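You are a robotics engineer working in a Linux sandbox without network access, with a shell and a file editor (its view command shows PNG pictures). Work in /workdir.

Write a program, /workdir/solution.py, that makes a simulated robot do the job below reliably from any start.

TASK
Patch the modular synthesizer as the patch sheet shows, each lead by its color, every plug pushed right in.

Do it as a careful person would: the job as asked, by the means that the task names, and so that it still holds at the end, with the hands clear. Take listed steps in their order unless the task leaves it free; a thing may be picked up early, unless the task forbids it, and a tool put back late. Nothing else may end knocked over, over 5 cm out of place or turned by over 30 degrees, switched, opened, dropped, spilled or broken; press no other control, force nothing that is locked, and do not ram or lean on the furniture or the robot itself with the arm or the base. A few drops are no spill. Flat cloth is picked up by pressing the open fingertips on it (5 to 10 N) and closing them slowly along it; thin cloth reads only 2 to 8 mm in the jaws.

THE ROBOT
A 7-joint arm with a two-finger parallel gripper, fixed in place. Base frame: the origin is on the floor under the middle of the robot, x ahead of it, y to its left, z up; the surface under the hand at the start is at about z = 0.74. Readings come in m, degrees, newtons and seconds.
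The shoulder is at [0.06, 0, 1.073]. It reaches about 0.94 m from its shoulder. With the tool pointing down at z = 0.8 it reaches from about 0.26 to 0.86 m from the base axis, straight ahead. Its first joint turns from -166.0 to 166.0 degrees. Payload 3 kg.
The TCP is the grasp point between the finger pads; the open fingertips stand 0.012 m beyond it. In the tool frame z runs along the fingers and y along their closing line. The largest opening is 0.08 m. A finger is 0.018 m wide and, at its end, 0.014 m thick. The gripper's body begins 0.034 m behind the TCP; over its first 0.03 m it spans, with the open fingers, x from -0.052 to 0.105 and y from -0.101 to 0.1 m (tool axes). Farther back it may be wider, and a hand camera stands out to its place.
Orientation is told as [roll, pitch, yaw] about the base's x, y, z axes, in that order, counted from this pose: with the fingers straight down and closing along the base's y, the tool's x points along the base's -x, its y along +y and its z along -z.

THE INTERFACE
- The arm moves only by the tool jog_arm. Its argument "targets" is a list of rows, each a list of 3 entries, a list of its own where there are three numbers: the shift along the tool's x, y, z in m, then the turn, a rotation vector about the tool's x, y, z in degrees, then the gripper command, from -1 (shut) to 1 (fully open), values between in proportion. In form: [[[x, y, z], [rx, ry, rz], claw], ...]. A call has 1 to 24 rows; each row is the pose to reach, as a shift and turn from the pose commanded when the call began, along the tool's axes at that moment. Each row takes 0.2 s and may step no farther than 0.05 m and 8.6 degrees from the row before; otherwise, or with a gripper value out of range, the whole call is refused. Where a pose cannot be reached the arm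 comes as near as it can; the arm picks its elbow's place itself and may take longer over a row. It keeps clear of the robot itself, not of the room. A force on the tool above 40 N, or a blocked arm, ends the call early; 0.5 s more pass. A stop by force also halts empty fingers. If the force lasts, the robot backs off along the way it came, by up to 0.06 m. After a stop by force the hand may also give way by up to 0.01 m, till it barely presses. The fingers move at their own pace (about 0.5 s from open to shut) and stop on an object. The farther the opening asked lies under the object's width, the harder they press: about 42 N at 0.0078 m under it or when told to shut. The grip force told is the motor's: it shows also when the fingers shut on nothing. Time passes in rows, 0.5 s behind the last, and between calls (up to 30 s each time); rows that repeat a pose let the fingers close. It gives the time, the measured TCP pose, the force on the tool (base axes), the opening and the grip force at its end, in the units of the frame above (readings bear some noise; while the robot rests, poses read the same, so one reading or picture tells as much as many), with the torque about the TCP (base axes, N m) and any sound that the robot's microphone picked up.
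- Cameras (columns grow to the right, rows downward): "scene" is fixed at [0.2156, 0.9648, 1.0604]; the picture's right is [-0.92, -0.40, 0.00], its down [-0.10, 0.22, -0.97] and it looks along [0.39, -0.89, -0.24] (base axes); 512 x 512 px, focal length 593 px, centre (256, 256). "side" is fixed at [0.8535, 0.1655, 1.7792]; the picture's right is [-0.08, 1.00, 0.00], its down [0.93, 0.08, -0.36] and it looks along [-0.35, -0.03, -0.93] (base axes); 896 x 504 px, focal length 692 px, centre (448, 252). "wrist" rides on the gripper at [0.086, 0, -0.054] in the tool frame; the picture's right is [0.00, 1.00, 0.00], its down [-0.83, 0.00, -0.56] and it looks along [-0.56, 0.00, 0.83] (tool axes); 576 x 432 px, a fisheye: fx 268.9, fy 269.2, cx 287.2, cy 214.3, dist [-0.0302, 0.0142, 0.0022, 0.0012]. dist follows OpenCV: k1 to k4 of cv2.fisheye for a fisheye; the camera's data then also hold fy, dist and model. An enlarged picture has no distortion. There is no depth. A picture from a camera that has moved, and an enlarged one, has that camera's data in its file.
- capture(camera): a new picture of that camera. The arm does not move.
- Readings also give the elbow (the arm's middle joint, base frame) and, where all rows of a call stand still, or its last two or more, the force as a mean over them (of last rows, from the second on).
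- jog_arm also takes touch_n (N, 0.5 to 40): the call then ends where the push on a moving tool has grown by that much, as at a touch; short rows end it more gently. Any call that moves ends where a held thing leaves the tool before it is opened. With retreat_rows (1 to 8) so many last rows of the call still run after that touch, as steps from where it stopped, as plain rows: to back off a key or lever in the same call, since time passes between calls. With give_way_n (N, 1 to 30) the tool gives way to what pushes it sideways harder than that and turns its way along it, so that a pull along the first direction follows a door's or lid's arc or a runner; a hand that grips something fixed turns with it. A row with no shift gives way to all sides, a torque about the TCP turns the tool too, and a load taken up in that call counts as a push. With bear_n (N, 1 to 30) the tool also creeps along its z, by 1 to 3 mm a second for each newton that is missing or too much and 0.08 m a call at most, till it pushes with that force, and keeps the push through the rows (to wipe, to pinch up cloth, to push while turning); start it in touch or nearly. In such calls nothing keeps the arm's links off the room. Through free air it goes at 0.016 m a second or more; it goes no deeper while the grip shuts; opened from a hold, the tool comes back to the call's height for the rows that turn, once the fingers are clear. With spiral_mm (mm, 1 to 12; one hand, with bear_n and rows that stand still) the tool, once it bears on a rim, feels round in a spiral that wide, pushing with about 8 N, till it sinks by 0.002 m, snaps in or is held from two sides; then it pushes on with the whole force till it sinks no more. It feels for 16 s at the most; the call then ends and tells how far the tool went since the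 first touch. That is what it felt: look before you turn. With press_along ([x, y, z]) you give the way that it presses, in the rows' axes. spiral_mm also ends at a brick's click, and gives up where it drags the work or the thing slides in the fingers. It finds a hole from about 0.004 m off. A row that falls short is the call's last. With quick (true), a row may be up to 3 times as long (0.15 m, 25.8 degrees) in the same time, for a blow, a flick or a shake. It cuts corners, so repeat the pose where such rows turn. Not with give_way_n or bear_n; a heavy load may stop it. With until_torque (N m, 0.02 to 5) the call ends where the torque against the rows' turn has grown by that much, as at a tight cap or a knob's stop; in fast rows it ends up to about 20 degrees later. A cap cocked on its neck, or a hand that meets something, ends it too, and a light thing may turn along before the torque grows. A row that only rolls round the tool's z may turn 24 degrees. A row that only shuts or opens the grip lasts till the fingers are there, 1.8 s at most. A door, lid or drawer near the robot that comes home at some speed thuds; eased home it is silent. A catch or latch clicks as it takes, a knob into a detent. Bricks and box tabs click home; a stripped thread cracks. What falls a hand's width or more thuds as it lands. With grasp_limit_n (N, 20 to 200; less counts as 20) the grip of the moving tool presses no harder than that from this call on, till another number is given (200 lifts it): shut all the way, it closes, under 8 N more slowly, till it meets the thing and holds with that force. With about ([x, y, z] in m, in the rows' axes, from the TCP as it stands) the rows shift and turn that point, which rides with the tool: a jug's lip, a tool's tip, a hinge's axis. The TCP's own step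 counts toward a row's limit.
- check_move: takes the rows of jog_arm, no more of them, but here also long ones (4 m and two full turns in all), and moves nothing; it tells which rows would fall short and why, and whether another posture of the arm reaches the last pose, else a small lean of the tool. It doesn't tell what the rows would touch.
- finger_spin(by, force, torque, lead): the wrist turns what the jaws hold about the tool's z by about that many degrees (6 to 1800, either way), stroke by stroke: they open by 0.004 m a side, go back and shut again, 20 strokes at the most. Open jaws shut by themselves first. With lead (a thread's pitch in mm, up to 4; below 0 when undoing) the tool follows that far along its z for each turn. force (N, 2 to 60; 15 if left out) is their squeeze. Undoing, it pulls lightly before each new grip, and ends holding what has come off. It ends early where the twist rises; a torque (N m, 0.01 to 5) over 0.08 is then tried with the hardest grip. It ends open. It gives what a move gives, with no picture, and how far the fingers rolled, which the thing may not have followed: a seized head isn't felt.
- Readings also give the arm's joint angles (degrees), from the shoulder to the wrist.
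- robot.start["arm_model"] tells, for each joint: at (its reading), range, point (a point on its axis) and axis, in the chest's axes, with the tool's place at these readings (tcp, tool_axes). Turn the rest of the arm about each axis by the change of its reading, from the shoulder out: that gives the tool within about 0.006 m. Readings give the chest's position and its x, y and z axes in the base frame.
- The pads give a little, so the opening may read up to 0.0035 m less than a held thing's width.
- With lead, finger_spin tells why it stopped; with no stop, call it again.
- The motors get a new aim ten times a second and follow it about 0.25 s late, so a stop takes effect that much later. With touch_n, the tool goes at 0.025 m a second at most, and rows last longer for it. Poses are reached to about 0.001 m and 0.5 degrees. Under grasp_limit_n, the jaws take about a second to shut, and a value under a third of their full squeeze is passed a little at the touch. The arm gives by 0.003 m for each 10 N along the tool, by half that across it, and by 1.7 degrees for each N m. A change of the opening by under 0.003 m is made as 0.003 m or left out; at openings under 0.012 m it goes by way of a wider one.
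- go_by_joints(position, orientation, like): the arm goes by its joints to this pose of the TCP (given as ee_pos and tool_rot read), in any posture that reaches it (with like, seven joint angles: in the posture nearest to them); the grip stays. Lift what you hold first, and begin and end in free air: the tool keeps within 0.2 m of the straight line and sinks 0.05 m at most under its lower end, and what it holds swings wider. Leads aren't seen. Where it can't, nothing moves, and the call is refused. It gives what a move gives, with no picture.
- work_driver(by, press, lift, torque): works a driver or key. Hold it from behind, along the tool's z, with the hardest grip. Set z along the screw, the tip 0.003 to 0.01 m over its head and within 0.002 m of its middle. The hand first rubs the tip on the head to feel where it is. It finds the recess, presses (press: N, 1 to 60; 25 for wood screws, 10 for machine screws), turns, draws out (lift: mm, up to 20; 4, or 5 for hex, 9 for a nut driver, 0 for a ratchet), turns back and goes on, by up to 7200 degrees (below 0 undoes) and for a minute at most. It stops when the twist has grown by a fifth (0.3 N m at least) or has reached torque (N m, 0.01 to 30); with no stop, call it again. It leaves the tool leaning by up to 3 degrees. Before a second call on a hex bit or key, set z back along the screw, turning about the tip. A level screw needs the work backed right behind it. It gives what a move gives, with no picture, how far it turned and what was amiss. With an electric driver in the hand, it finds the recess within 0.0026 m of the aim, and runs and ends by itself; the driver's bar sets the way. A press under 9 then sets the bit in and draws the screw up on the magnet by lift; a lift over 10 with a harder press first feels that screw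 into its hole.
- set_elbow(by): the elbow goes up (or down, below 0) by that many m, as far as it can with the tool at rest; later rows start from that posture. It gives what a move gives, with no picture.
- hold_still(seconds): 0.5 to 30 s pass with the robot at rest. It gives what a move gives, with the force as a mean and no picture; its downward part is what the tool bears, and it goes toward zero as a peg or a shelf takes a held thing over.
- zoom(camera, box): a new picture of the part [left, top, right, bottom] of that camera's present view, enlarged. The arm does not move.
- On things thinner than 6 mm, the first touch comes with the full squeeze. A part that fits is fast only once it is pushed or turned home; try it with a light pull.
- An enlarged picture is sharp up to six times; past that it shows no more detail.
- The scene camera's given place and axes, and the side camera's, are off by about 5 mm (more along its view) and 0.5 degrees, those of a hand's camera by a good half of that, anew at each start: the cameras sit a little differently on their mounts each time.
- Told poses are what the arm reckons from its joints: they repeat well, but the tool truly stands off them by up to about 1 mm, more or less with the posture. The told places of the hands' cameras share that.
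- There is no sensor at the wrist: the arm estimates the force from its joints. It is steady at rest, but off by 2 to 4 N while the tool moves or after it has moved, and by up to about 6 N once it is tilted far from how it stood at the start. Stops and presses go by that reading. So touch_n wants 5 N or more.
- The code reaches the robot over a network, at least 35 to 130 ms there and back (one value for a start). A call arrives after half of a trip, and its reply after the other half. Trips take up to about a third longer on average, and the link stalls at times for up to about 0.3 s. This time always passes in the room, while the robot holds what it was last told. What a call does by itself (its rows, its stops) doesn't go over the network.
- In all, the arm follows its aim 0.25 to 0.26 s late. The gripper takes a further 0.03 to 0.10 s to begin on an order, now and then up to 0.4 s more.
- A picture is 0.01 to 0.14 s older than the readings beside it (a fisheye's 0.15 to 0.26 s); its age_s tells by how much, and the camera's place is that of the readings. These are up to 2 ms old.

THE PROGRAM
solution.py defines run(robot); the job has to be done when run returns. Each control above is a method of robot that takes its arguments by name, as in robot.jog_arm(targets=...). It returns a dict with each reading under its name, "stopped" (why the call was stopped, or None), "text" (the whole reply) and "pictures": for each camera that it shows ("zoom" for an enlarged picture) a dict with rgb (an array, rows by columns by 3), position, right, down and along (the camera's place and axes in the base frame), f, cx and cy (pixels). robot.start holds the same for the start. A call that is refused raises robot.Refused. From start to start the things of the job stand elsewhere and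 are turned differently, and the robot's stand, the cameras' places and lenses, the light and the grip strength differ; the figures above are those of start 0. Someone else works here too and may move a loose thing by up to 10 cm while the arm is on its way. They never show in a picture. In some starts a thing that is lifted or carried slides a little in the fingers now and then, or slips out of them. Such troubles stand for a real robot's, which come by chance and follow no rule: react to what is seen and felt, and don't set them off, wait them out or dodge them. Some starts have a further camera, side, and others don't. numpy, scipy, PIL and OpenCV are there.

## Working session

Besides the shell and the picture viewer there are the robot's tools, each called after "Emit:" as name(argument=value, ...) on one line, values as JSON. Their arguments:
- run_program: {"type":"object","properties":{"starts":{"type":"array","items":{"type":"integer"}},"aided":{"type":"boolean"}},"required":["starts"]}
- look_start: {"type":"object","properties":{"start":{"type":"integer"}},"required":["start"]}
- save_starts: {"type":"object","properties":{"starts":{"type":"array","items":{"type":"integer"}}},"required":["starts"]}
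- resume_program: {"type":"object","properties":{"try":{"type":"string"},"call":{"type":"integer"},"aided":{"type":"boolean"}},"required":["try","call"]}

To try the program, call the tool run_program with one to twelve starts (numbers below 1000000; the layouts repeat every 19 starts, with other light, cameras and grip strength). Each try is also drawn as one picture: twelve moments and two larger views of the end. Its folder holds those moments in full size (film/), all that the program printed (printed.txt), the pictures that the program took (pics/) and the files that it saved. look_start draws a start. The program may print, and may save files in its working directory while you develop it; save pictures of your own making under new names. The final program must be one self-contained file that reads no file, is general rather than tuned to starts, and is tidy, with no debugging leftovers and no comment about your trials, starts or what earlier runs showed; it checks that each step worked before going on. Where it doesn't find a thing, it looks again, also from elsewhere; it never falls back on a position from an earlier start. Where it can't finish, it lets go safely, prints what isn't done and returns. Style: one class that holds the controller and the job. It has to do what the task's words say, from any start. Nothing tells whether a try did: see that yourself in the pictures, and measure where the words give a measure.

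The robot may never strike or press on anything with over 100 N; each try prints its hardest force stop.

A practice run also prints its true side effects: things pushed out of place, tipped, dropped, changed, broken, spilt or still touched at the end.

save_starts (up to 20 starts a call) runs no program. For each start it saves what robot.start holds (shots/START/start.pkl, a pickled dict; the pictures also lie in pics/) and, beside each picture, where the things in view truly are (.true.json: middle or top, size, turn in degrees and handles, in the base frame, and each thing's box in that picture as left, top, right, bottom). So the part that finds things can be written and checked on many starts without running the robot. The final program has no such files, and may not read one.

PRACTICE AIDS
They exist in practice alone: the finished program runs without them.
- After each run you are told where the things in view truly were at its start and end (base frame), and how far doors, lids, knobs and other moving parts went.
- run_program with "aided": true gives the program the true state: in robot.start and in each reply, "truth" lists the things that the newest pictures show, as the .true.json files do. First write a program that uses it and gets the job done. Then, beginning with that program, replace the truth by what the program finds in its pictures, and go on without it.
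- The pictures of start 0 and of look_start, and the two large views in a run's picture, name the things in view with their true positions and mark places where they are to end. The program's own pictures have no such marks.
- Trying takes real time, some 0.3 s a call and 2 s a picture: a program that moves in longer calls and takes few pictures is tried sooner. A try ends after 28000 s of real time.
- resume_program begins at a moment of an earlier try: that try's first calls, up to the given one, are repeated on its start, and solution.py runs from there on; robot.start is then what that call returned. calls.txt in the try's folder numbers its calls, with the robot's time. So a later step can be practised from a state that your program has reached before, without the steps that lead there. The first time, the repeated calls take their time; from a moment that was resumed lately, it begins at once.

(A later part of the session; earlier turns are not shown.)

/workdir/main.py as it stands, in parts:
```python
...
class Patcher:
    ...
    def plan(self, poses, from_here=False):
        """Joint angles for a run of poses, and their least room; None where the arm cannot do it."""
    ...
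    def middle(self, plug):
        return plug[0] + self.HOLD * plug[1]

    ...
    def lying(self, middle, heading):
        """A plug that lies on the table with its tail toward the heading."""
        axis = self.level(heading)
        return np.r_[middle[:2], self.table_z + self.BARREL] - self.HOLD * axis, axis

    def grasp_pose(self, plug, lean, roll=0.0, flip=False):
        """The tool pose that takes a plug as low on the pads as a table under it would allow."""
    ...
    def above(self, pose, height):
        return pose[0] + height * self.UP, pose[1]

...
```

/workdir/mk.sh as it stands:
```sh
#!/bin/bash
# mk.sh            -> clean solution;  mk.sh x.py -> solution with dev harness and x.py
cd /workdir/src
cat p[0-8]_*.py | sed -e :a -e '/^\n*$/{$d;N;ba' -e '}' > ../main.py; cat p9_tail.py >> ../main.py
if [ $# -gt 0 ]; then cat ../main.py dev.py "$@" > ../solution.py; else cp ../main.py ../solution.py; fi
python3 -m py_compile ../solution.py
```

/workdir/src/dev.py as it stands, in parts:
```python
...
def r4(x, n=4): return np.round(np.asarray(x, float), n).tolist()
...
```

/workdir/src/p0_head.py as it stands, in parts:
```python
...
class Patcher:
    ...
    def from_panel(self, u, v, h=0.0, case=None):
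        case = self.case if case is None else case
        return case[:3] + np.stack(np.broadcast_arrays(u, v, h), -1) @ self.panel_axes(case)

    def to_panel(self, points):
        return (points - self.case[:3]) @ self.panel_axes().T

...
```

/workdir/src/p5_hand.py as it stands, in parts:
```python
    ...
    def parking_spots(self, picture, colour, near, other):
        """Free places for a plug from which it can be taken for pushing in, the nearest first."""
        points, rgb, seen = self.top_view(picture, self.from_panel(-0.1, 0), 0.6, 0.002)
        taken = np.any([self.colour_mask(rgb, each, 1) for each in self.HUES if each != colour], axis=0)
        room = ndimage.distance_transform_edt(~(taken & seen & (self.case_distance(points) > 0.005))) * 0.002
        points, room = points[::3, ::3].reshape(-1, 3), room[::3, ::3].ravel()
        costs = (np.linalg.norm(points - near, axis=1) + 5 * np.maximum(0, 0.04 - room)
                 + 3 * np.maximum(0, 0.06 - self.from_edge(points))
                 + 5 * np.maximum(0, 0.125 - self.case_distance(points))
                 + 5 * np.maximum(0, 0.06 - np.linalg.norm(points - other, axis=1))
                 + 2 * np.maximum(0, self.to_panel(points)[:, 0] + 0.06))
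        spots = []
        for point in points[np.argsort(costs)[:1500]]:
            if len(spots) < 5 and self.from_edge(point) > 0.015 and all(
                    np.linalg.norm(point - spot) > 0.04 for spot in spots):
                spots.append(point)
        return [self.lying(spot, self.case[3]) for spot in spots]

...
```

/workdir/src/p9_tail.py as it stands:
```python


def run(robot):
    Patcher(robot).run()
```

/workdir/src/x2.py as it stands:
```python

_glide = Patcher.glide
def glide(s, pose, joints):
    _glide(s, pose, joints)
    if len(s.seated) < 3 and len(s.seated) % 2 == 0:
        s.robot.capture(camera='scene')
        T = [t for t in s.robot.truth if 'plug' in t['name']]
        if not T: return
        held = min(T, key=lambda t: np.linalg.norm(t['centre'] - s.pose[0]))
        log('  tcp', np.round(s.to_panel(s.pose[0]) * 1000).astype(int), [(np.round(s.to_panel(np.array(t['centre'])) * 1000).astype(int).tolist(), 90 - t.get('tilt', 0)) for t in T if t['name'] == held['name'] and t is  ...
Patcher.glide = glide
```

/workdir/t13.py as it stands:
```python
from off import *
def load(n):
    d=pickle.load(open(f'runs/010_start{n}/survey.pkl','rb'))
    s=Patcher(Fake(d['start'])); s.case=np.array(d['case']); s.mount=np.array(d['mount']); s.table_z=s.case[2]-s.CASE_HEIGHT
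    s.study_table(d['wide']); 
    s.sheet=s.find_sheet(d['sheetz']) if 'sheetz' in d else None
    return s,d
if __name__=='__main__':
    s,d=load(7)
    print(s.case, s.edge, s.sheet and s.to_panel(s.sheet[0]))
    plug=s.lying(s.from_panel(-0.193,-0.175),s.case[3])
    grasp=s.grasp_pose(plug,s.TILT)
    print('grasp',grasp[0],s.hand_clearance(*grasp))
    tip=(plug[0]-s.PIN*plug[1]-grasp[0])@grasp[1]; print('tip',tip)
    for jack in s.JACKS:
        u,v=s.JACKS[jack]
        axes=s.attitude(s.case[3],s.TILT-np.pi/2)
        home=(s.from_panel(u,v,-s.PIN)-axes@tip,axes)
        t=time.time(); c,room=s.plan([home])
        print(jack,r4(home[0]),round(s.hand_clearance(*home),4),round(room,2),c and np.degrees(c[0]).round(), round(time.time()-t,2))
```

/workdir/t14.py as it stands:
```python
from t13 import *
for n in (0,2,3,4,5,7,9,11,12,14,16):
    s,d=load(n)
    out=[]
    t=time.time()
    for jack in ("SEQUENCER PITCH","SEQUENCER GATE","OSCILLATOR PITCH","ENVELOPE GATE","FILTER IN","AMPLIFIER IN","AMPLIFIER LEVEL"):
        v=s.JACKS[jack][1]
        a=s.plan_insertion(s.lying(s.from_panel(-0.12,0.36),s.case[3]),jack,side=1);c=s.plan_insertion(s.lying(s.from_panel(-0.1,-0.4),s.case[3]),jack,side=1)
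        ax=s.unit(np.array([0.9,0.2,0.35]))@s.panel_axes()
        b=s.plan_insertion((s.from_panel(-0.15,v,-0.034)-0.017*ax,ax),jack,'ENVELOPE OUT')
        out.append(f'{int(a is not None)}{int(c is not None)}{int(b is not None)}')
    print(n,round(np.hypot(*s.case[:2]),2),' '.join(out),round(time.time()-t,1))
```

```bash
cd /workdir; cat src/p2_cam.py src/p3_synth.py
```

```text
    # ------------------------------------------------------------------ pictures

    def camera_frame(self, picture, mount=None):
        """The wrist camera's place and axes for a picture, corrected for the error of its mount."""
        mount = self.mount if mount is None else mount
        axes = np.array([picture["right"], picture["down"], picture["along"]]).T
        return picture["position"] + axes @ mount[:3], axes @ Rotation.from_rotvec(mount[3:]).as_matrix()

    def project(self, picture, points, mount=None):
        place, axes = self.camera_frame(picture, mount)
        x, y, z = np.moveaxis((points - place) @ axes, -1, 0)
        if picture.get("model") == "fisheye":
            radius = np.maximum(np.hypot(x, y), 1e-9)
            angle = np.minimum(np.arctan2(radius, z), 1.6)
            scale = angle * np.polyval([*picture["dist"][::-1], 1], angle ** 2) / radius
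        else:
            scale = 1 / np.maximum(z, 1e-3)
        return np.stack([picture["cx"] + picture["f"] * x * scale,
                         picture["cy"] + picture.get("fy", picture["f"]) * y * scale], -1)

    def in_view(self, picture, points, border=0):
        """Which points lie inside a picture and short of the gripper's body."""
        place, axes = self.camera_frame(picture)
        ray = self.unit((points - place) @ axes)
        pixels = self.project(picture, points)
        size = np.array(picture["rgb"].shape[1::-1])
        return (((pixels >= border) & (pixels < size - 1 - border)).all(-1)
                & (ray[..., 2] > 0.5) & (ray[..., 1] < 0.55 * ray[..., 2]))

    def rectify(self, picture, points):
        """The colours that a picture shows at a grid of points."""
        pixels = self.project(picture, points).astype(np.float32)
        return cv2.remap(picture["rgb"], pixels[..., 0], pixels[..., 1], cv2.INTER_LINEAR,
                         borderMode=cv2.BORDER_REPLICATE)

    @staticmethod
    def brightness(rgb):
        return cv2.cvtColor(rgb, cv2.COLOR_RGB2GRAY).astype(np.float32)

    def tint(self, rgb, colour):
        """How strongly each pixel has a lead's colour, and which pixels clearly have it."""
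        balanced = cv2.GaussianBlur((rgb / self.white).astype(np.float32), (0, 0), 0.8)
        red, green, blue = np.moveaxis(balanced, -1, 0)
        chroma = (red - (green + blue) / 2 + 0.866j * (green - blue)) * np.exp(-1j * np.radians(self.HUES[colour]))
        clear = (np.abs(np.angle(chroma)) < 0.22) & (chroma.real > 0.22 * balanced.max(-1) + 4)
        return chroma.real.astype(np.float32), clear

    def colour_mask(self, rgb, colour, blur=4):
        """The pixels of that colour, cut off where it has faded to half."""
        strength, clear = self.tint(rgb, colour)
        nearby = ndimage.maximum_filter(strength * clear, 2 * blur + 1)
        mask = ndimage.binary_dilation(clear) & (strength > 0.5 * nearby)
        return mask | ndimage.binary_erosion(clear, iterations=blur)

    def settle(self):
        self.state = self.robot.hold_still(seconds=0.6)

    def capture(self):
        return self.robot.capture(camera="wrist")["pictures"]["wrist"]

    def zoom(self, points):
        """An enlarged wrist picture of those points."""
        position, axes = self.pose
        told = self.robot.start
        start = Rotation.from_euler("xyz", told["tool_rot"], degrees=True).as_matrix() @ self.TOOL_DOWN
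        pixels = self.project(self.lens, (points - position) @ axes @ start.T + told["ee_pos"])
        size = np.array(self.lens["rgb"].shape[1::-1])
        half = np.clip(np.ptp(pixels, axis=0).max() / 2, 48, 200)
        middle = np.clip((pixels.min(0) + pixels.max(0)) / 2, half, size - half)
        box = np.r_[middle - half, middle + half].round().astype(int)
        return self.robot.zoom(camera="wrist", box=box.tolist())["pictures"]["zoom"]

    def look_at(self, target, distance, heading, pitch):
        """Aims the wrist camera at a point, as nearly from that side as the arm can."""
        for turn, lean, farther in ((0, 0, 0), (0, -0.25, 0), (0, 0.25, 0), (0.4, 0, 0), (-0.4, 0, 0),
                                    (0, -0.25, 0.08), (0, 0.25, 0.08), (0, -0.5, 0.08), (0, 0.5, 0.08)):
            axes = self.attitude(heading + turn, pitch + lean)
            camera = np.array([0.086, 0, -0.054]) + (distance + farther) * np.array([-0.56, 0, 0.83])
            pose = (target - axes @ camera, axes)
            if self.hand_clearance(*pose) > 0.05:
                course, room = self.plan([pose])
                if room > 0.08:
                    self.travel(pose, course[0])
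                    self.settle()
                    return
        raise self.Trouble("no place to look from")

    # ------------------------------------------------------------------ the synthesizer

    def stripes(self, u, v):
        """The panel's pattern of light and dark modules, and where it holds."""
        light = ((np.abs(u) < 0.064) & (np.abs(v) < 0.19) & (np.round(v / self.MODULE_WIDTH) % 2 == 0)
                 & (np.hypot(u - 0.037, v % (self.MODULE_WIDTH / 2) - 0.019) > 0.011))
        return light.astype(np.float32), (np.abs(u) < 0.07) & (np.abs(v) < 0.204)

    def guess_case(self, picture):
        """The panel frame that best fits the pattern of modules in a wide picture."""
        cell = 0.007
        x, y = np.meshgrid(np.arange(-0.6, 1.2, cell), np.arange(-1.1, 1.1, cell), indexing="ij")
        points = np.stack([x, y, np.full_like(x, self.table_z + self.CASE_HEIGHT)], -1)
        seen = self.in_view(picture, points)
        shade = np.log(self.brightness(self.rectify(picture, points)) + 8)
        shade = cv2.GaussianBlur(np.where(seen, shade - np.median(shade[seen]), 0).astype(np.float32), (0, 0), 0.7)
        dx, dy = np.mgrid[-31:32, -31:32] * cell
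        bearing, radius = np.arctan2(y, x), np.hypot(x, y)
        best = (-1, None)
        for heading in np.radians(np.arange(-180, 180, 5)):
            c, s = np.cos(heading), np.sin(heading)
            light, inside = self.stripes(dx * c + dy * s, dy * c - dx * s)
            pattern = np.where(inside, light - light[inside].mean(), 0).astype(np.float32)
            window, count = inside.astype(np.float32), inside.sum()
            spread = cv2.filter2D(shade * shade, -1, window) - cv2.filter2D(shade, -1, window) ** 2 / count
            score = cv2.filter2D(shade, -1, pattern / np.linalg.norm(pattern)) / np.sqrt(spread + 0.05 * count)
            score *= (np.cos(bearing - heading) > 0.1) & (radius > 0.3) & (radius < 1.0)
            at = np.unravel_index(score.argmax(), score.shape)
            if score[at] > best[0]:
                best = (score[at], np.r_[points[at], heading])
        return best

    def sight_jacks(self, picture, reach):
        """The free jacks that a picture shows near their expected places, with their (u, v) in it."""
        cell, half = 0.0003, 24
        radius = np.hypot(*np.mgrid[-half:half + 1, -half:half + 1]) * cell
        span = half + int(reach / cell)
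        du, dv = np.mgrid[-span:span + 1, -span:span + 1] * cell
        found = {}
        for name, (u, v) in self.JACKS.items():
            if name in self.seated or not self.in_view(picture, self.from_panel(u, v), 20):
                continue
            ground = 135 if round(v / self.MODULE_WIDTH) % 2 == 0 else 30
            pattern = np.select([radius < 0.0024, radius < 0.0053], [25, 85], ground).astype(np.float32)
            patch = self.brightness(self.rectify(picture, self.from_panel(u + du, v + dv)))
            score = cv2.matchTemplate(patch, cv2.GaussianBlur(pattern, (0, 0), 1.5), cv2.TM_CCOEFF_NORMED)
            i, j = np.unravel_index(score.argmax(), score.shape)
            if score[i, j] > 0.72 and 0 < min(i, j) and max(i, j) < len(score) - 1:
                peaks = [(a - c) / (2 * (a - 2 * b + c)) for a, b, c in (score[i - 1:i + 2, j], score[i, j - 1:j + 2])]
                found[name] = (u, v) + (np.array([i, j]) + peaks + half - span) * cell
        return found

    def fit_panel(self, views, with_mount=False):
        """Fits the panel frame, and the camera's mount, to sighted jacks; tells how many agree."""
        views = [(picture, np.array([self.JACKS[name] for name in found]),
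                  self.project(picture, self.from_panel(*np.transpose(list(found.values())))))
                 for picture, found in views if found]
        if sum(len(spots) for _, spots, _ in views) < 3:
            return 0
        first = np.r_[self.case, self.mount]
        spread = np.array([0.05, 0.05, 0.003 if self.edge is None else 0.001, 0.2] + [0.004] * 6)
        free = 10 if with_mount else 4

        def unpack(change):
            return np.split(first + np.r_[change, np.zeros(10 - free)] * spread, [4])

        def misses(change):
            case, mount = unpack(change)
            gaps = []
            for picture, spots, pixels in views:
                jacks = self.from_panel(*spots.T, case=case)
                size = np.linalg.norm(jacks - picture["position"], axis=1, keepdims=True) / picture["f"]
                gaps.append((self.project(picture, jacks, mount) - pixels) * size)
            return np.concatenate(gaps)

        change = np.zeros(free)
        for scale in (10, 2):
            change = least_squares(lambda c: np.r_[misses(c).ravel() / 0.0003, c], change,
                                   loss="cauchy", f_scale=scale).x
        agree = int((np.linalg.norm(misses(change), axis=1) < 0.0015).sum())
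        if agree >= 3:
            self.case, self.mount = unpack(change)
        return agree

    def confirm_case(self, picture):
        """Refines the panel frame on the jacks in a picture; tells whether enough of them agree."""
        before = self.case
        for reach in (0.016, 0.004):
            agree = self.fit_panel([(picture, self.sight_jacks(picture, reach))])
        free = [spot for name, spot in self.JACKS.items() if name not in self.seated]
        if agree < max(3, 0.4 * self.in_view(picture, self.from_panel(*np.transpose(free)), 20).sum()):
            self.case = before
            return False
        return True

    def find_case(self):
        """Finds the synthesizer, looking round the table until its jacks confirm it."""
        bearing = np.arctan2(*self.pose[0][1::-1])
        for turn in (None, 0.0, -0.6, 0.6, -1.2, 1.2):
            if turn is not None:
                self.case = None
                self.look_at(0.62 * self.level(bearing + turn) + self.TABLE_Z * self.UP, 0.55, bearing + turn, 0)
            picture = self.capture()
            score, guess = self.guess_case(picture)
            if score < 0.35:
                continue
            self.case = guess
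            self.look_at(self.from_panel(0, 0), 0.33, guess[3], 0.1)
            picture = self.capture()
            self.case = self.guess_case(picture)[1]
            if self.confirm_case(picture):
                return
        raise self.Trouble("the synthesizer was not found")

    def check_case(self):
        """Makes sure that the synthesizer stands where it did, or finds it again."""
        self.set_opening(0.08)
        self.look_at(self.from_panel(0, 0), 0.3, self.case[3], 0.15)
        picture = self.capture()
        errors = [np.linalg.norm(spot - self.JACKS[name]) for name, spot in self.sight_jacks(picture, 0.004).items()]
        if sum(error < 0.0015 for error in errors) < max(2, 0.6 * len(errors)) and not self.confirm_case(picture):
            self.find_case()

    def calibrate(self):
        """Measures the camera's mount and the panel frame from several sides."""
        views, wide = [], []
        for v, distance, turn, pitch in ((0.0, 0.30, 0.0, 0.3), (0.08, 0.22, 0.7, 0.2),
                                         (-0.08, 0.22, -0.7, 0.2), (0.0, 0.3, 0.0, -0.25)):
            self.look_at(self.from_panel(-0.03, v), distance, self.case[3] + turn, pitch)
            wide.append(self.capture())
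            for side in (-0.09, 0.09):
                picture = self.zoom(self.from_panel(-0.02, side + np.array([-0.1, 0.1])))
                views.append((picture, self.sight_jacks(picture, 0.008)))
        if self.fit_panel(views, with_mount=True) < 20:
            raise self.Trouble("the camera could not be calibrated on the jacks")
        self.table_z = self.case[2] - self.CASE_HEIGHT
        self.study_table(wide)

    def study_table(self, pictures):
        """Takes the white balance from the table top and finds its front edge."""
        cell = 0.002
        u, v = np.meshgrid(np.arange(-0.55, -0.085, cell), np.arange(-0.4, 0.4, cell), indexing="ij")
        points = self.from_panel(u, v, -self.CASE_HEIGHT)
        tops = [self.rectify(picture, points) for picture in pictures]
        self.white = np.median(np.array(tops)[:, (u > -0.15) & (np.abs(v) < 0.2)], axis=(0, 1))
        self.white /= self.white.mean()
        steps = []
        for picture, top in zip(pictures, tops):
            step = np.abs(ndimage.gaussian_filter(np.log(self.brightness(top) + 8), (1, 3), order=(1, 0)))
            steps.append(np.where(self.in_view(picture, points, 3), np.minimum(step, 0.02), np.nan))
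        steps = np.sort(steps, axis=0)
        step = np.where(np.isnan(steps[1]), 0, steps[0])    # only lines at table height agree between views
        slopes, offsets = np.arange(-0.7, 0.7, 0.01), np.arange(-0.45, -0.14, cell)
        rows = (offsets[:, None, None] + slopes[:, None] * v[0, ::4] - u[0, 0]) / cell
        columns = np.broadcast_to(np.arange(0, v.shape[1], 4), rows.shape)
        score = ndimage.map_coordinates(step, [rows, columns], order=1).mean(-1)
        i, j = np.unravel_index(score.argmax(), score.shape)
        normal = self.unit(np.array([-1, slopes[j], 0])) @ self.panel_axes()
        self.edge = (normal, normal @ self.from_panel(offsets[i], 0))

    def from_edge(self, points):
        """How far points lie inside the table's front edge."""
        return self.edge[1] - points @ self.edge[0]

    # ------------------------------------------------------------------ the patch sheet

    def sheet_frame(self, u, v, h, turn):
        back, left = self.level(self.case[3] + turn), self.level(self.case[3] + turn + np.pi / 2)
        up = back * np.sin(self.SHEET_LEAN) + self.UP * np.cos(self.SHEET_LEAN)
        return self.from_panel(u, v, h), np.array([up, left, np.cross(up, left)])

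    def sheet_view(self, picture, frame, grid):
        """The colours at a grid of panel places (u, v) in the diagram."""
        return self.rectify(picture, frame[0] + self.DIAGRAM_SCALE * np.stack(grid, -1) @ frame[1][:2])

    def find_sheet(self, picture):
        """The frame of the diagram: the one in which it shows the panel's two dark modules."""
        def pattern(u, v):
            dark = (np.abs(u) < 0.064) & (np.abs(np.abs(v) - self.MODULE_WIDTH) < self.MODULE_WIDTH / 2)
            dots = np.min([np.hypot(u - a, v - b) for a, b in self.JACKS.values()], axis=0) < 0.006
            return cv2.GaussianBlur(np.where(dots, 0.5, 1 - dark).astype(np.float32), (0, 0), 0.7)

        def match(place, grid, model):
            seen = self.brightness(self.sheet_view(picture, self.sheet_frame(*place), grid))
            return cv2.matchTemplate(seen, model, cv2.TM_CCOEFF_NORMED)

        cell, tries = 0.004, []
        model, wide = pattern(*np.mgrid[-19:20, -40:41] * cell), np.mgrid[-25:26, -105:106] * cell
        for u in np.arange(0.15, 0.45, 0.03):
            for turn in np.arange(-0.6, 0.61, 0.15):
                _, score, _, (j, i) = cv2.minMaxLoc(match((u, 0, self.DIAGRAM_HEIGHT, turn), wide, model))
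                origin, axes = self.sheet_frame(u, 0, self.DIAGRAM_HEIGHT, turn)
                middle = origin + self.DIAGRAM_SCALE * cell * np.array([i - 6, j - 65]) @ axes[:2]
                tries.append((score, *self.to_panel(middle), turn))
        grid = np.mgrid[-38:36, -92:93] * cell / 2
        model, simplex = pattern(*grid), np.r_[np.zeros((1, 4)), np.diag([0.01, 0.005, 0.005, 0.08])]
        fits = [minimize(lambda place: -float(match(place, grid, model)[0, 0]), first, method="Nelder-Mead",
                         options={"initial_simplex": first + simplex, "xatol": 3e-4})
                for _, *first in sorted(tries)[-3:]]
        best = min(fits, key=lambda fit: fit.fun)
        return self.sheet_frame(*best.x) if best.fun < -0.7 else None

    def read_diagram(self, picture, frame):
        """For each colour, the jacks that carry a dot of it."""
        du, dv = np.mgrid[-14:15, -14:15] * 0.001
        patch = {}
        for name, (u, v) in self.JACKS.items():
            seen = self.sheet_view(picture, frame, (u + du, v + dv))
            for colour in self.HUES:
                if ndimage.distance_transform_edt(self.tint(seen, colour)[1])[7:-7, 7:-7].max() > 4.2:
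                    patch.setdefault(colour, []).append(name)
        return patch

    def read_sheet(self):
        """The patch as {colour: two jacks}, once two looks at the sheet agree on it."""
        readings = []
        for v, distance, pitch in ((0.03, 0.52, -0.45), (None, 0.42, -0.4), (-0.15, 0.55, -0.4),
                                   (0.2, 0.55, -0.4), (None, 0.5, -0.2), (None, 0.6, -0.3)):
            known = v is None and self.sheet is not None
            middle = self.sheet[0] if known else self.from_panel(0.26, v or 0, self.DIAGRAM_HEIGHT)
            try:
                self.look_at(middle - 0.04 * self.UP, distance, self.case[3], pitch)
            except self.Trouble:
                continue
            picture = self.zoom(middle + np.outer((-1, 1), self.panel_axes()[1]) * (0.24 if known else 0.36))
            frame = self.find_sheet(picture)
            if frame is None:
                continue
            self.sheet = frame
            patch = self.read_diagram(picture, frame)
            if patch and all(len(jacks) == 2 for jacks in patch.values()):
                if patch in readings:
                    return patch
                readings.append(patch)
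        raise self.Trouble("the patch sheet could not be read")
```

```bash
cd /workdir; cat src/p4_plug.py; cat off.py; ls runs | tail -30; python3 t14.py
```

```text
    # ------------------------------------------------------------------ seeing plugs

    def outline(self, front, axis, eye):
        """Points on the outline of a plug's coloured body as it is seen from the eye."""
        sight = eye - front
        toward = self.unit(sight - (sight @ axis) * axis)
        side = np.cross(axis, toward)
        along, radius = self.PROFILE.T[..., None]
        lean = radius / (sight @ toward)
        middle = front + along * axis + radius * lean * toward
        angle = np.radians([20, 35, 50, 62, 118, 130, 145, 160])[:, None]
        rim = front + 0.005 * (np.cos(angle) * side + np.sin(angle) * toward * np.sign(sight @ axis))
        return np.r_[middle + radius * side, middle - radius * side, rim]

    def outside(self, picture, colour, points):
        """How far points are seen outside the patches of a colour, and the size of a pixel there."""
        if colour not in picture:
            mask = self.colour_mask(picture["rgb"], colour)
            depth = ndimage.distance_transform_edt(~mask) - ndimage.distance_transform_edt(mask)
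            picture[colour] = cv2.GaussianBlur((depth - 0.5 * np.sign(depth)).astype(np.float32), (0, 0), 1)
        size = (points - picture["position"]) @ picture["along"] / picture["f"]
        pixels = np.moveaxis(self.project(picture, points), -1, 0)[::-1]
        return ndimage.map_coordinates(picture[colour], pixels, order=1, mode="nearest") * size, size

    def fit_plug(self, pictures, colour, guess, spread, side=None):
        """Fits a plug's pose to its outlines; also tells the share of the outline that agrees.

        spread is how far the guess may be off: along the axis, sideways, in the third direction,
        and in angle toward these two.
        """
        front, axis = guess
        side = self.unit(np.cross(self.UP, axis) if side is None else side - (side @ axis) * axis)
        frame = np.array([axis, side, np.cross(axis, side)])
        eyes = [self.camera_frame(picture)[0] for picture in pictures]

        def pose(change):
            change = change[:5] * spread
            turned = self.unit(axis + change[3:] @ frame[1:])
            return front + change[:3] @ frame + self.HOLD * (axis - turned), turned

        def misses(change):
            gaps = [self.outside(picture, colour, self.outline(*pose(change), eye))
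                    for picture, eye in zip(pictures, eyes)]
            return np.concatenate([gap - 0.5 * change[5] * size for gap, size in gaps])

        def costs(change, scale):
            gaps = misses(change)
            return np.r_[np.sign(gaps) * np.sqrt(np.log1p((gaps / scale) ** 2)) / 0.7, change]

        grain = 0.00005 + 0.7 * max(self.outside(picture, colour, front[None])[1][0] for picture in pictures)
        change = np.zeros(6)
        for scale in (0.002, 0.0007, 1.5 * grain):
            change = least_squares(costs, change, args=(scale,), method="lm", diff_step=1e-4, max_nfev=200).x
        return pose(change), float(np.mean(np.abs(misses(change)) < min(0.0002 + 2 * grain, 0.0008)))

    def top_view(self, picture, middle, half, cell=0.001):
        """A grid of points at the height of lying plugs, their colours, and which of them are in view."""
        x, y = np.mgrid[-half:half:cell, -half:half:cell]
        points = np.stack([middle[0] + x, middle[1] + y, np.full_like(x, self.table_z + self.BARREL)], -1)
        return points, self.rectify(picture, points), self.in_view(picture, points, 2)

    def at_height(self, picture, points, z):
        """Where the lines of sight to points pass that height."""
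        eye = self.camera_frame(picture)[0]
        return eye + (points - eye) * (eye[2] - z) / (eye[2] - points[..., 2:])

    @staticmethod
    def long_axis(points):
        """The middle of a cloud of points and the direction in which it is longest."""
        return points.mean(0), np.linalg.svd(points - points.mean(0), full_matrices=False)[2][0]

    def seated_plugs(self, colour):
        """Points along the seated plugs of a colour."""
        return [self.from_panel(*self.JACKS[jack], h) for jack, held in self.seated.items() if held == colour
                for h in (0.005, 0.015, 0.025)]

    def plug_spots(self, picture, colour, middle):
        """The middles of the thick patches of a colour that may be loose plugs."""
        points, rgb, seen = self.top_view(picture, middle, 0.3)
        depth = ndimage.distance_transform_edt(self.colour_mask(rgb, colour, 2) & seen)
        labels, _ = ndimage.label(depth > 3.7)
        spots = []
        for label, window in enumerate(ndimage.find_objects(labels), 1):
            inside = labels[window] == label
            core = points[window][inside]
            if not (15 < len(core) < 1500 and 4.5 < depth[window][inside].max() < 14):
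                continue
            centre = core.mean(0)
            u, v, _ = self.to_panel(centre)
            if self.from_edge(centre) > -0.03 and u < 0.22 and abs(v) < 0.65 and not any(
                    np.linalg.norm(self.at_height(picture, centre, plug[2]) - plug) < 0.009
                    for plug in self.seated_plugs(colour)):
                spots.append(centre)
        return spots

    def zoom_plug(self, centre):
        return self.zoom(centre + 0.04 * np.r_[np.eye(3), -np.eye(3)])

    def fit_either_way(self, pictures, colour, centre, axis):
        fits = [self.fit_plug(pictures, colour, (centre - 0.013 * way, way), (0.005, 0.005, 0.005, 0.4, 0.4))
                for way in (axis, -axis)]
        return max(fits, key=lambda fit: fit[1])

    def measure_plug(self, picture, colour, centre):
        """The plug that a thick patch shows, however it lies, found by looking from two more sides."""
        aim = self.at_height(picture, centre, self.table_z + 0.025)
        pictures = [picture]
        for turn in (0.7, -0.7):
            self.look_at(aim, 0.24, self.case[3] + turn, 0.05)
            pictures.append(self.zoom(aim + 0.05 * np.r_[np.eye(3), -np.eye(3)]))
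        x, y, z = np.mgrid[-0.021:0.021:0.0015, -0.021:0.021:0.0015, 0.002:0.1:0.0015]
        points = self.at_height(picture, centre, self.table_z + z[..., None]) + np.stack([x, y, 0 * z], -1)
        gaps = np.sort([self.outside(view, colour, points)[0] for view in pictures], axis=0)
        loose = np.min([np.linalg.norm(points - p, axis=-1) for p in self.seated_plugs(colour)] or [1], 0) > 0.012
        fits = [(None, 0.0)]
        for gap in gaps[-1], gaps[-2]:      # one of the views may be hidden
            labels, count = ndimage.label((gap < -0.0037) & loose)
            for label in range(1, count + 1):
                core = points[labels == label]
                views = [view for view in pictures if self.outside(view, colour, core)[0].mean() < -0.002]
                if len(core) > 20 and len(views) > 1 and np.hypot(x, y)[labels == label].min() < 0.005:
                    fits.append(self.fit_either_way(views, colour, *self.long_axis(core)))
            plug, share = max(fits, key=lambda fit: fit[1])
            if share > 0.7:
                return plug
        return None

    def crowded(self, picture, plug):
        """Whether other plugs or cables take up the room for the fingers beside a plug."""
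        front, axis = plug
        along, across = np.mgrid[-11:12, -27:28] * 0.001
        side = self.unit(np.cross(self.UP, axis))
        rgb = self.rectify(picture, front + (self.HOLD + along)[..., None] * axis + across[..., None] * side)
        taken = np.any([self.colour_mask(rgb, colour, 2) for colour in self.HUES], axis=0)
        return max(taken[across > 0.0095].mean(), taken[across < -0.0095].mean())

    def find_plugs(self, colour, count):
        """One or more loose plugs of a colour, how crowded each is, and a wide picture of them."""
        views = [(self.from_panel(u, v, -self.CASE_HEIGHT), pitch) for u, v, pitch in (
            (-0.12, 0, 0.2), (-0.05, -0.33, 0.3), (-0.05, 0.33, 0.3), (-0.08, -0.12, -0.1), (-0.08, 0.12, -0.1),
            (0.05, -0.45, 0.3), (0.05, 0.45, 0.3), (0.07, 0, 0.55))]
        if colour in self.last_seen:
            views.insert(0, (self.last_seen[colour] + 0.02 * self.panel_axes()[0], 0.25))
        for place, pitch in views:
            plugs, crowding = [], []
            try:
                self.look_at(place, 0.32, self.case[3], pitch)
                wide = self.capture()
                spots = sorted(self.plug_spots(wide, colour, place), key=lambda spot: np.linalg.norm(spot - place))
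                for spot, picture in [(spot, self.zoom_plug(spot)) for spot in spots[:count + 1]]:
                    plug = len(plugs) < count and self.measure_plug(picture, colour, spot)
                    if plug and all(np.linalg.norm(self.middle(plug) - self.middle(p)) > 0.01 for p in plugs):
                        plugs.append(plug)
                        crowding.append(self.crowded(picture, plug))
            except self.Trouble:
                pass
            if plugs:
                self.last_seen[colour] = np.mean([self.middle(plug) for plug in plugs], axis=0)
                return plugs, crowding, wide
        raise self.Trouble("no loose plug was found")

    def caught_at(self, picture, colour):
        """Where a lead runs up to the case, and the way out from there; None if it lies clear of it."""
        points, rgb, seen = self.top_view(picture, self.case, 0.33, 0.0015)
        mask = self.colour_mask(rgb, colour, 2) & seen
        gap = np.minimum(self.case_distance(points), self.case_distance(self.at_height(picture, points, self.case[2])))
        labels, _ = ndimage.label(mask & (gap > 0), np.ones((3, 3)))
        touching = (np.bincount(labels.ravel())[labels] > 60) & (labels > 0) & (gap < 0.003)
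        touching &= self.to_panel(points)[..., 0] < 0.12
        if not touching.any():
            return None
        u, v, _ = self.to_panel(points[touching]).T
        beside = np.abs(v) - self.CASE_HALF[1] > np.abs(u) - self.CASE_HALF[0]
        outward = np.where(beside[:, None], np.c_[np.full(len(v), -0.4), np.sign(v)], (-1, 0))
        return points[touching].mean(0), self.unit(np.r_[self.unit(outward).mean(0), 0]) @ self.panel_axes()

    def stands_in(self, picture, colour, jack):
        """How far a plug of that colour stands proud of a jack, or None if none is seen in it."""
        spot = self.from_panel(*self.JACKS[jack])
        side = np.cross(self.UP, spot - picture["position"])
        (front, _), share = self.fit_plug([picture], colour, (spot, self.UP), (0.004, 0.001, 0.0003, 0.01, 0.005), side)
        return front[2] - spot[2] if share > 0.5 else None

import pickle, sys, time, json, glob, os
import numpy as np, cv2
from main import *
class Fake:
    class Refused(Exception): pass
    def __init__(s, start): s.start = start
def r4(x, n=4): return np.round(np.asarray(x, float), n).tolist()
def loadpic(path):
    d = json.load(open(path[:-4] + '.json')); d = {k: (np.array(v) if isinstance(v, list) else v) for k, v in d.items()}
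    d['rgb'] = cv2.imread(path)[..., ::-1].copy(); return d
002_start0
003_start0
004_start0
005_start0
006_start0
006_start4
006_start5
006_start7
007_start4
007_start5
008_start4
008_start5
009_start0
010_start0
010_start1
010_start11
010_start12
010_start14
010_start16
010_start2
010_start3
010_start4
010_start5
010_start7
010_start9
011_start7
012_start0
012_start7
013_start0
013_start7
0 0.61 111 111 111 111 111 111 111 4.3
2 0.66 111 111 111 111 111 111 111 3.6
3 0.56 111 111 111 111 111 111 111 3.7
4 0.57 011 011 011 011 011 011 011 9.5
5 0.5 111 111 111 111 111 111 111 9.0
7 0.78 001 001 001 001 001 001 001 12.1
9 0.58 111 111 111 111 111 111 111 8.0
11 0.73 011 011 011 011 011 011 011 6.4
12 0.59 111 111 111 111 111 111 111 4.7
14 0.5 111 111 111 111 111 111 111 11.3
16 0.54 111 111 111 111 111 111 111 10.8
```

View /workdir/view/lay.png

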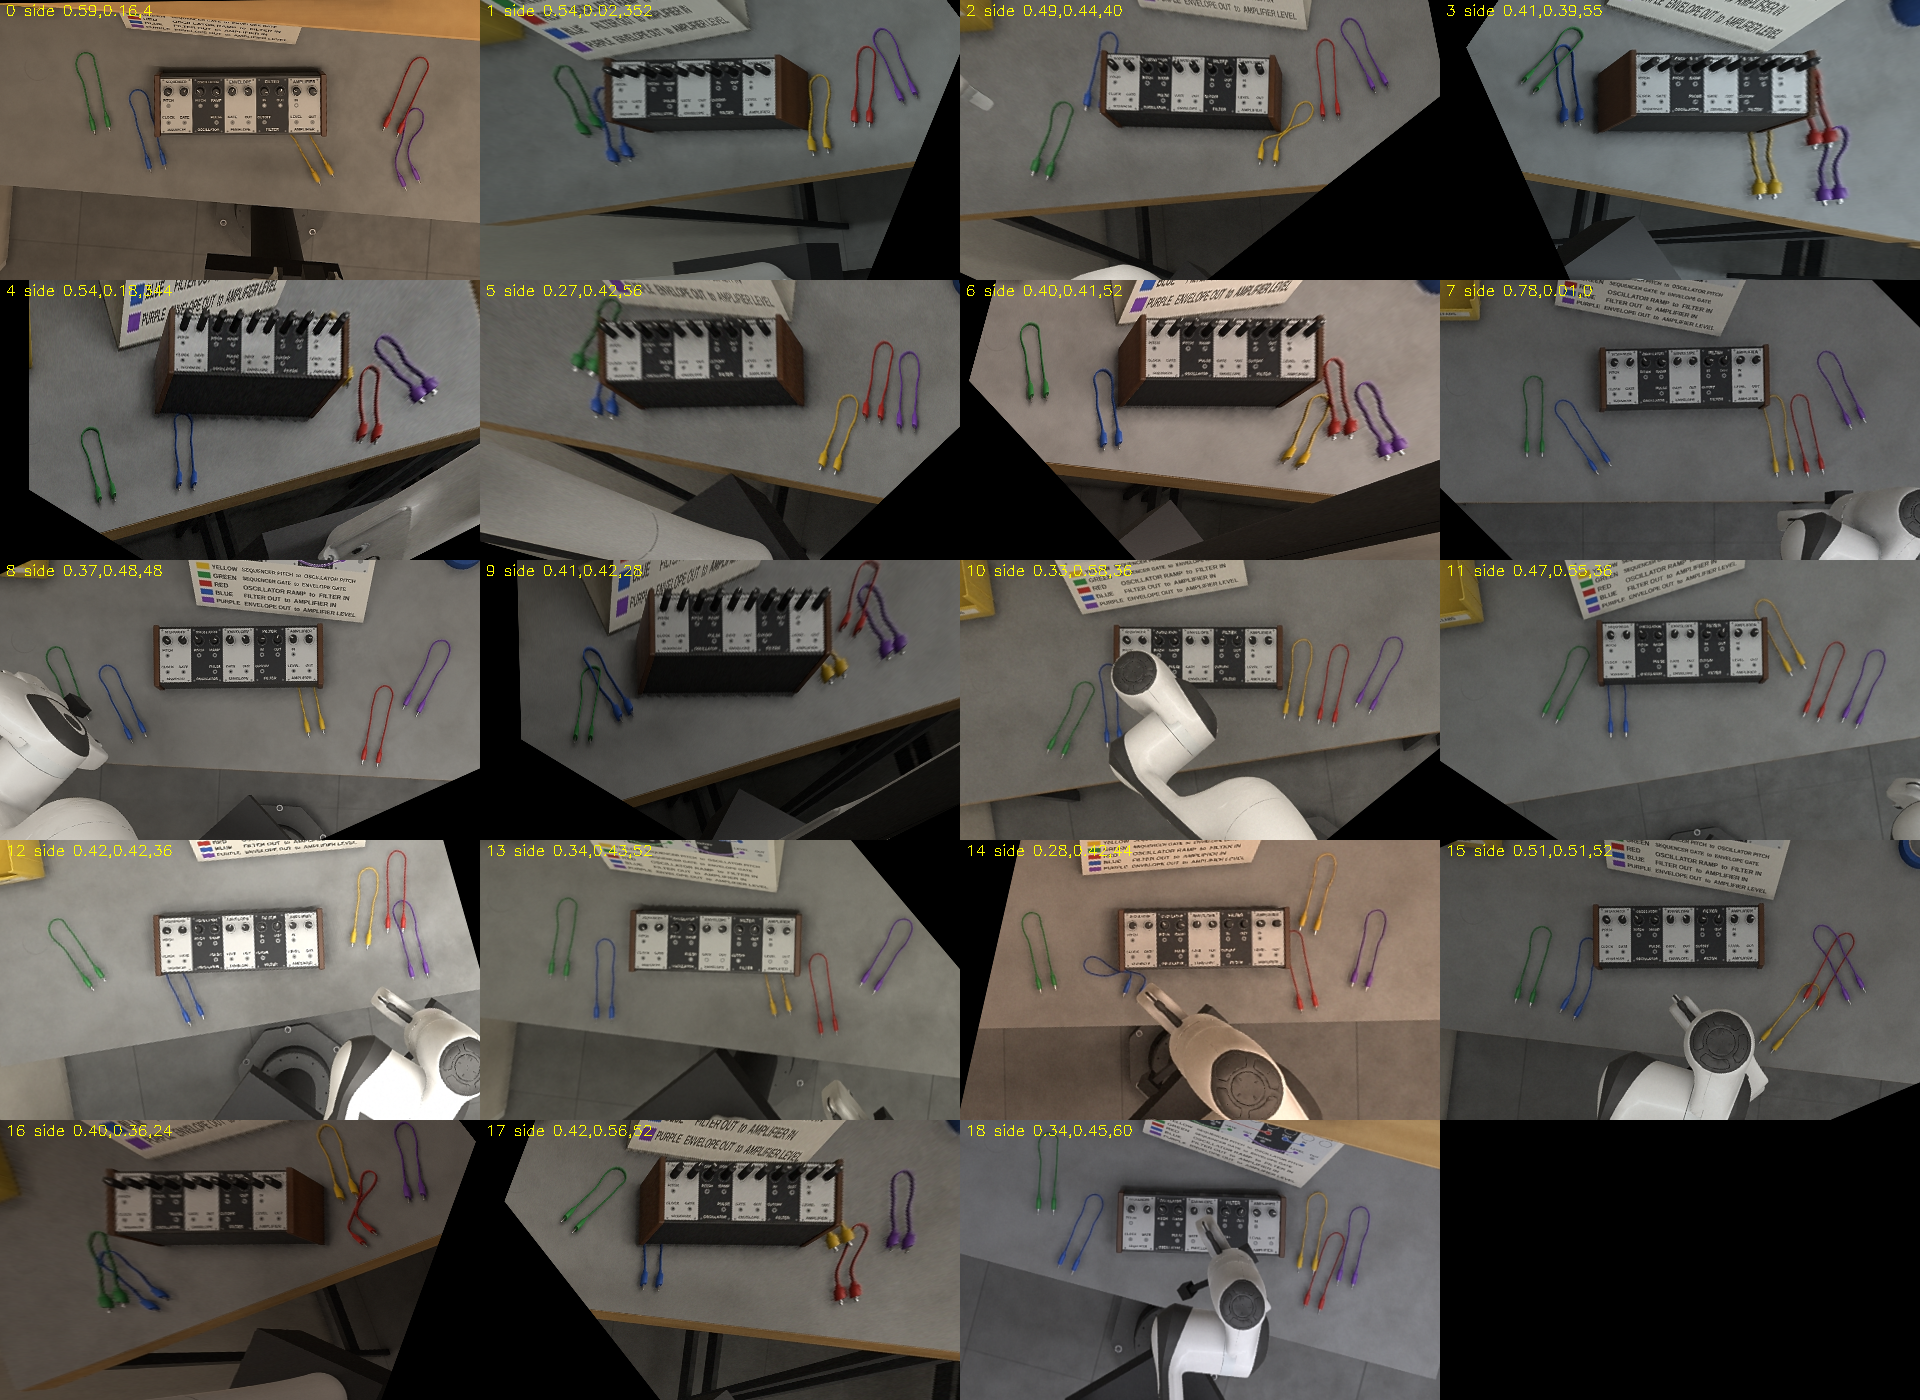

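```bash
cd /workdir; cat > t15.py <<'E'
from t13 import *
for n,(u,v) in ((7,(-0.12,0.36)),(7,(-0.1,-0.4)),(4,(-0.12,0.36)),(11,(-0.12,0.36))):
    s,d=load(n)
    plug=s.lying(s.from_panel(u,v),s.case[3])
    print(n,r4(s.middle(plug),2), round(np.hypot(*s.middle(plug)[:2]),2))
    for lean in (0.66,0.3,0):
        g=s.grasp_pose(plug,lean)
        print('  ',lean,[round(s.plan([s.above(g,h)])[1],2) for h in (0,0.065,0.15,0.22,0.3)])
E
python3 t15.py; python3 - <<'E'
import json,glob
import numpy as np
for n in range(19):
    fs=glob.glob(f'/workdir/shots/{n}/**/*.true.json',recursive=True)
    P={}
    for f in fs:
        d=json.load(open(f))
        for t in (d if isinstance(d,list) else d.get('things',d)):
            if 'plug' in t['name']:
                c=t.get('centre') or t.get('middle')
                P[(t['name'][:3],round(c[0],2),round(c[1],2))]=round(float(np.hypot(c[0]-0.06,c[1])),2)
    print(n,sorted(P.values()))
E
```

```text
7 [0.66, 0.37, 0.75] 0.76
   0.66 [0.0, 0.0, 0.0, 0.0, 0.0]
   0.3 [np.float64(0.63), np.float64(0.75), np.float64(0.88), np.float64(0.94), np.float64(0.81)]
   0 [np.float64(0.66), np.float64(0.93), np.float64(1.07), np.float64(1.16), np.float64(1.22)]
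7 [0.68, -0.38, 0.75] 0.79
   0.66 [0.0, 0.0, 0.0, 0.0, 0.0]
   0.3 [np.float64(0.46), np.float64(0.6), np.float64(0.71), np.float64(0.64), 0.0]
   0 [np.float64(0.66), np.float64(0.83), np.float64(0.97), np.float64(1.05), np.float64(1.09)]
4 [0.53, 0.56, 0.75] 0.78
   0.66 [0.0, np.float64(0.45), np.float64(0.6), np.float64(0.53), 0.0]
   0.3 [np.float64(0.6), np.float64(0.73), np.float64(0.85), np.float64(0.92), np.float64(0.82)]
   0 [np.float64(0.66), np.float64(0.83), np.float64(0.9), np.float64(0.89), np.float64(0.89)]
11 [0.16, 0.76, 0.75] 0.78
   0.66 [0.0, 0.0, 0.0, 0.0, 0.0]
   0.3 [0.0, 0.0, 0.0, 0.0, 0.0]
   0 [np.float64(0.56), np.float64(0.69), np.float64(0.78), np.float64(0.77), np.float64(0.76)]
0 [0.36, 0.38, 0.44, 0.48, 0.5, 0.52, 0.54, 0.55, 0.66, 0.68]
1 [0.39, 0.41, 0.49, 0.5, 0.5, 0.52, 0.6, 0.61, 0.61, 0.64]
2 [0.49, 0.49, 0.62, 0.64, 0.65, 0.66, 0.68, 0.7, 0.75, 0.78]
3 [0.4, 0.42, 0.51, 0.52, 0.53, 0.54, 0.58, 0.61, 0.63, 0.66]
4 [0.29, 0.3, 0.43, 0.44, 0.44, 0.45, 0.46, 0.49, 0.64, 0.67]
5 [0.33, 0.34, 0.49, 0.51, 0.51, 0.53, 0.53, 0.56, 0.61, 0.65]
6 [0.41, 0.42, 0.43, 0.44, 0.53, 0.56, 0.59, 0.63, 0.63, 0.65]
7 [0.55, 0.56, 0.57, 0.57, 0.58, 0.61, 0.66, 0.69, 0.74, 0.77]
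8 [0.4, 0.41, 0.41, 0.42, 0.52, 0.53, 0.57, 0.58, 0.65, 0.67]
9 [0.48, 0.51, 0.58, 0.59, 0.59, 0.61, 0.62, 0.62, 0.62, 0.65]
10 [0.42, 0.43, 0.44, 0.45, 0.47, 0.47, 0.63, 0.66, 0.73, 0.77]
11 [0.54, 0.54, 0.56, 0.56, 0.58, 0.61, 0.63, 0.65, 0.71, 0.75]
12 [0.43, 0.44, 0.55, 0.57, 0.57, 0.57, 0.63, 0.64, 0.67, 0.68]
13 [0.36, 0.36, 0.38, 0.39, 0.45, 0.48, 0.53, 0.53, 0.61, 0.64]
14 [0.3, 0.32, 0.42, 0.43, 0.43, 0.47, 0.5, 0.5, 0.62, 0.65]
15 [0.5, 0.5, 0.54, 0.57, 0.62, 0.65, 0.65, 0.65, 0.7, 0.75]
16 [0.42, 0.45, 0.47, 0.47, 0.52, 0.54, 0.54, 0.57, 0.57, 0.59]
17 [0.51, 0.54, 0.55, 0.57, 0.63, 0.65, 0.69, 0.71, 0.77, 0.8]
18 [0.44, 0.46, 0.51, 0.51, 0.52, 0.54, 0.55, 0.56, 0.67, 0.69]
```

```bash
cd /workdir; python3 - <<'E'
import re
p='src/p5_hand.py'; s=open(p).read()
s=s.replace("""                 + 2 * np.maximum(0, self.to_panel(points)[:, 0] + 0.06))
""","""                 + 2 * np.maximum(0, self.to_panel(points)[:, 0] + 0.06)
                 + 3 * np.maximum(0, np.hypot(*points.T[:2]) - 0.68))
""")
open(p,'w').write(s)
E
./mk.sh x2.py
```

```text
(no output)
```

Emit:
run_program(starts=[7,0], aided=true)

```text
start 7: the program ran to its end; ended at 793 s after 674 calls; force stops 0; side effects: none; picture: runs/014_start7/film.png
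truly, at the start (base frame, m): yellow patch lead middle [0.671, -0.224, 0.743]; yellow patch plug middle [0.563, -0.22, 0.746], turned -82.0 degrees; yellow patch plug middle [0.568, -0.257, 0.746], turned -82.0 degrees; green patch lead middle [0.722, 0.382, 0.743]; green patch plug middle [0.616, 0.401, 0.746], turned -90.0 degrees; green patch plug middle [0.616, 0.363, 0.746], turned -90.0 degrees; red patch lead middle [0.67, -0.292, 0.743]; red patch plug middle [0.562, -0.296, 0.746], turned -78.0 degrees; red patch plug middle [0.57, -0.333, 0.746], turned -78.0 degrees; blue patch lead middle [0.668, 0.278, 0.743]; blue patch plug middle [0.568, 0.235, 0.746], turned -57.0 degrees; blue patch plug middle [0.588, 0.203, 0.746], turned -57.0 degrees; purple patch lead middle [0.785, -0.372, 0.743]; purple patch plug middle [0.68, -0.398, 0.746], turned -66.0 degrees; purple patch plug middle [0.696, -0.433, 0.746], turned -66.0 degrees
truly, at the end (base frame, m): yellow patch lead middle [0.835, 0.151, 0.848]; yellow patch plug middle [0.778, 0.111, 0.798], turned -85.0 degrees; yellow patch plug middle [0.777, 0.187, 0.798], turned -51.0 degrees; green patch lead middle [0.793, 0.104, 0.853]; green patch plug middle [0.738, 0.149, 0.798], turned -89.0 degrees; green patch plug middle [0.739, 0.035, 0.798], turned 13.0 degrees; red patch lead middle [0.839, 0.012, 0.841]; red patch plug middle [0.779, 0.073, 0.798], turned 176.0 degrees; red patch plug middle [0.781, -0.041, 0.798], turned -89.0 degrees; blue patch lead middle [0.842, -0.092, 0.86]; blue patch plug middle [0.781, -0.079, 0.798], turned -87.0 degrees; blue patch plug middle [0.782, -0.117, 0.798], turned -51.0 degrees; purple patch lead middle [0.793, -0.061, 0.854]; purple patch plug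 middle [0.742, -0.117, 0.798], turned -89.0 degrees; purple patch plug middle [0.74, -0.003, 0.798], turned -49.0 degrees; modular synthesizer middle [0.78, 0.016, 0.77], turned -89.0 degrees
10 seated

start 0: the program ran to its end; ended at 928 s after 769 calls; force stops 0; side effects: none; picture: runs/014_start0/film.png
truly, at the start (base frame, m): yellow patch lead middle [0.513, 0.003, 0.743]; yellow patch plug middle [0.415, -0.041, 0.746], turned -56.0 degrees; yellow patch plug middle [0.436, -0.072, 0.746], turned -56.0 degrees; green patch lead middle [0.605, 0.535, 0.743]; green patch plug middle [0.498, 0.52, 0.746], turned -72.0 degrees; green patch plug middle [0.51, 0.484, 0.746], turned -72.0 degrees; red patch lead middle [0.657, -0.258, 0.743]; red patch plug middle [0.563, -0.205, 0.746], turned -109.0 degrees; red patch plug middle [0.55, -0.24, 0.746], turned -109.0 degrees; blue patch lead middle [0.521, 0.394, 0.743]; blue patch plug middle [0.415, 0.375, 0.746], turned -70.0 degrees; blue patch plug middle [0.428, 0.34, 0.746], turned -70.0 degrees; purple patch lead middle [0.529, -0.263, 0.743]; purple patch plug middle [0.42, -0.254, 0.746], turned -60.0 degrees; purple patch plug middle [0.439, -0.287, 0.746], turned -60.0 degrees; modular synthesizer middle [0.587, 0.159, 0.77], turned -85.0 degrees
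truly, at the end (base frame, m): yellow patch lead middle [0.62, 0.266, 0.844]; yellow patch plug middle [0.573, 0.33, 0.798], turned -102.0 degrees; yellow patch plug middle [0.578, 0.254, 0.798], turned 84.0 degrees; green patch lead middle [0.591, 0.544, 0.743]; green patch plug middle [0.488, 0.535, 0.746], turned -76.0 degrees; green patch plug middle [0.484, 0.522, 0.746], turned -83.0 degrees; red patch lead middle [0.599, 0.201, 0.823]; red patch plug middle [0.581, 0.216, 0.798], turned -51.0 degrees; red patch plug middle [0.59, 0.103, 0.798], turned 18.0 degrees; blue patch lead middle [0.652, 0.066, 0.84]; blue patch plug middle [0.596, 0.027, 0.798], turned -120.0 degrees; blue patch plug middle [0.593, 0.065, 0.798], turned -71.0 degrees; purple patch lead middle [0.61, 0.068, 0.837]; purple patch plug middle [0.547, 0.138, 0.798], turned -13.0 degrees; purple patch plug middle [0.556, 0.024, 0.798], turned -67.0 degrees; modular synthesizer middle [0.586, 0.16, 0.77], turned -86.0 degrees
green lead: no loose plug was found
green lead: no loose plug was found
green lead: no loose plug was found
8 seated
```

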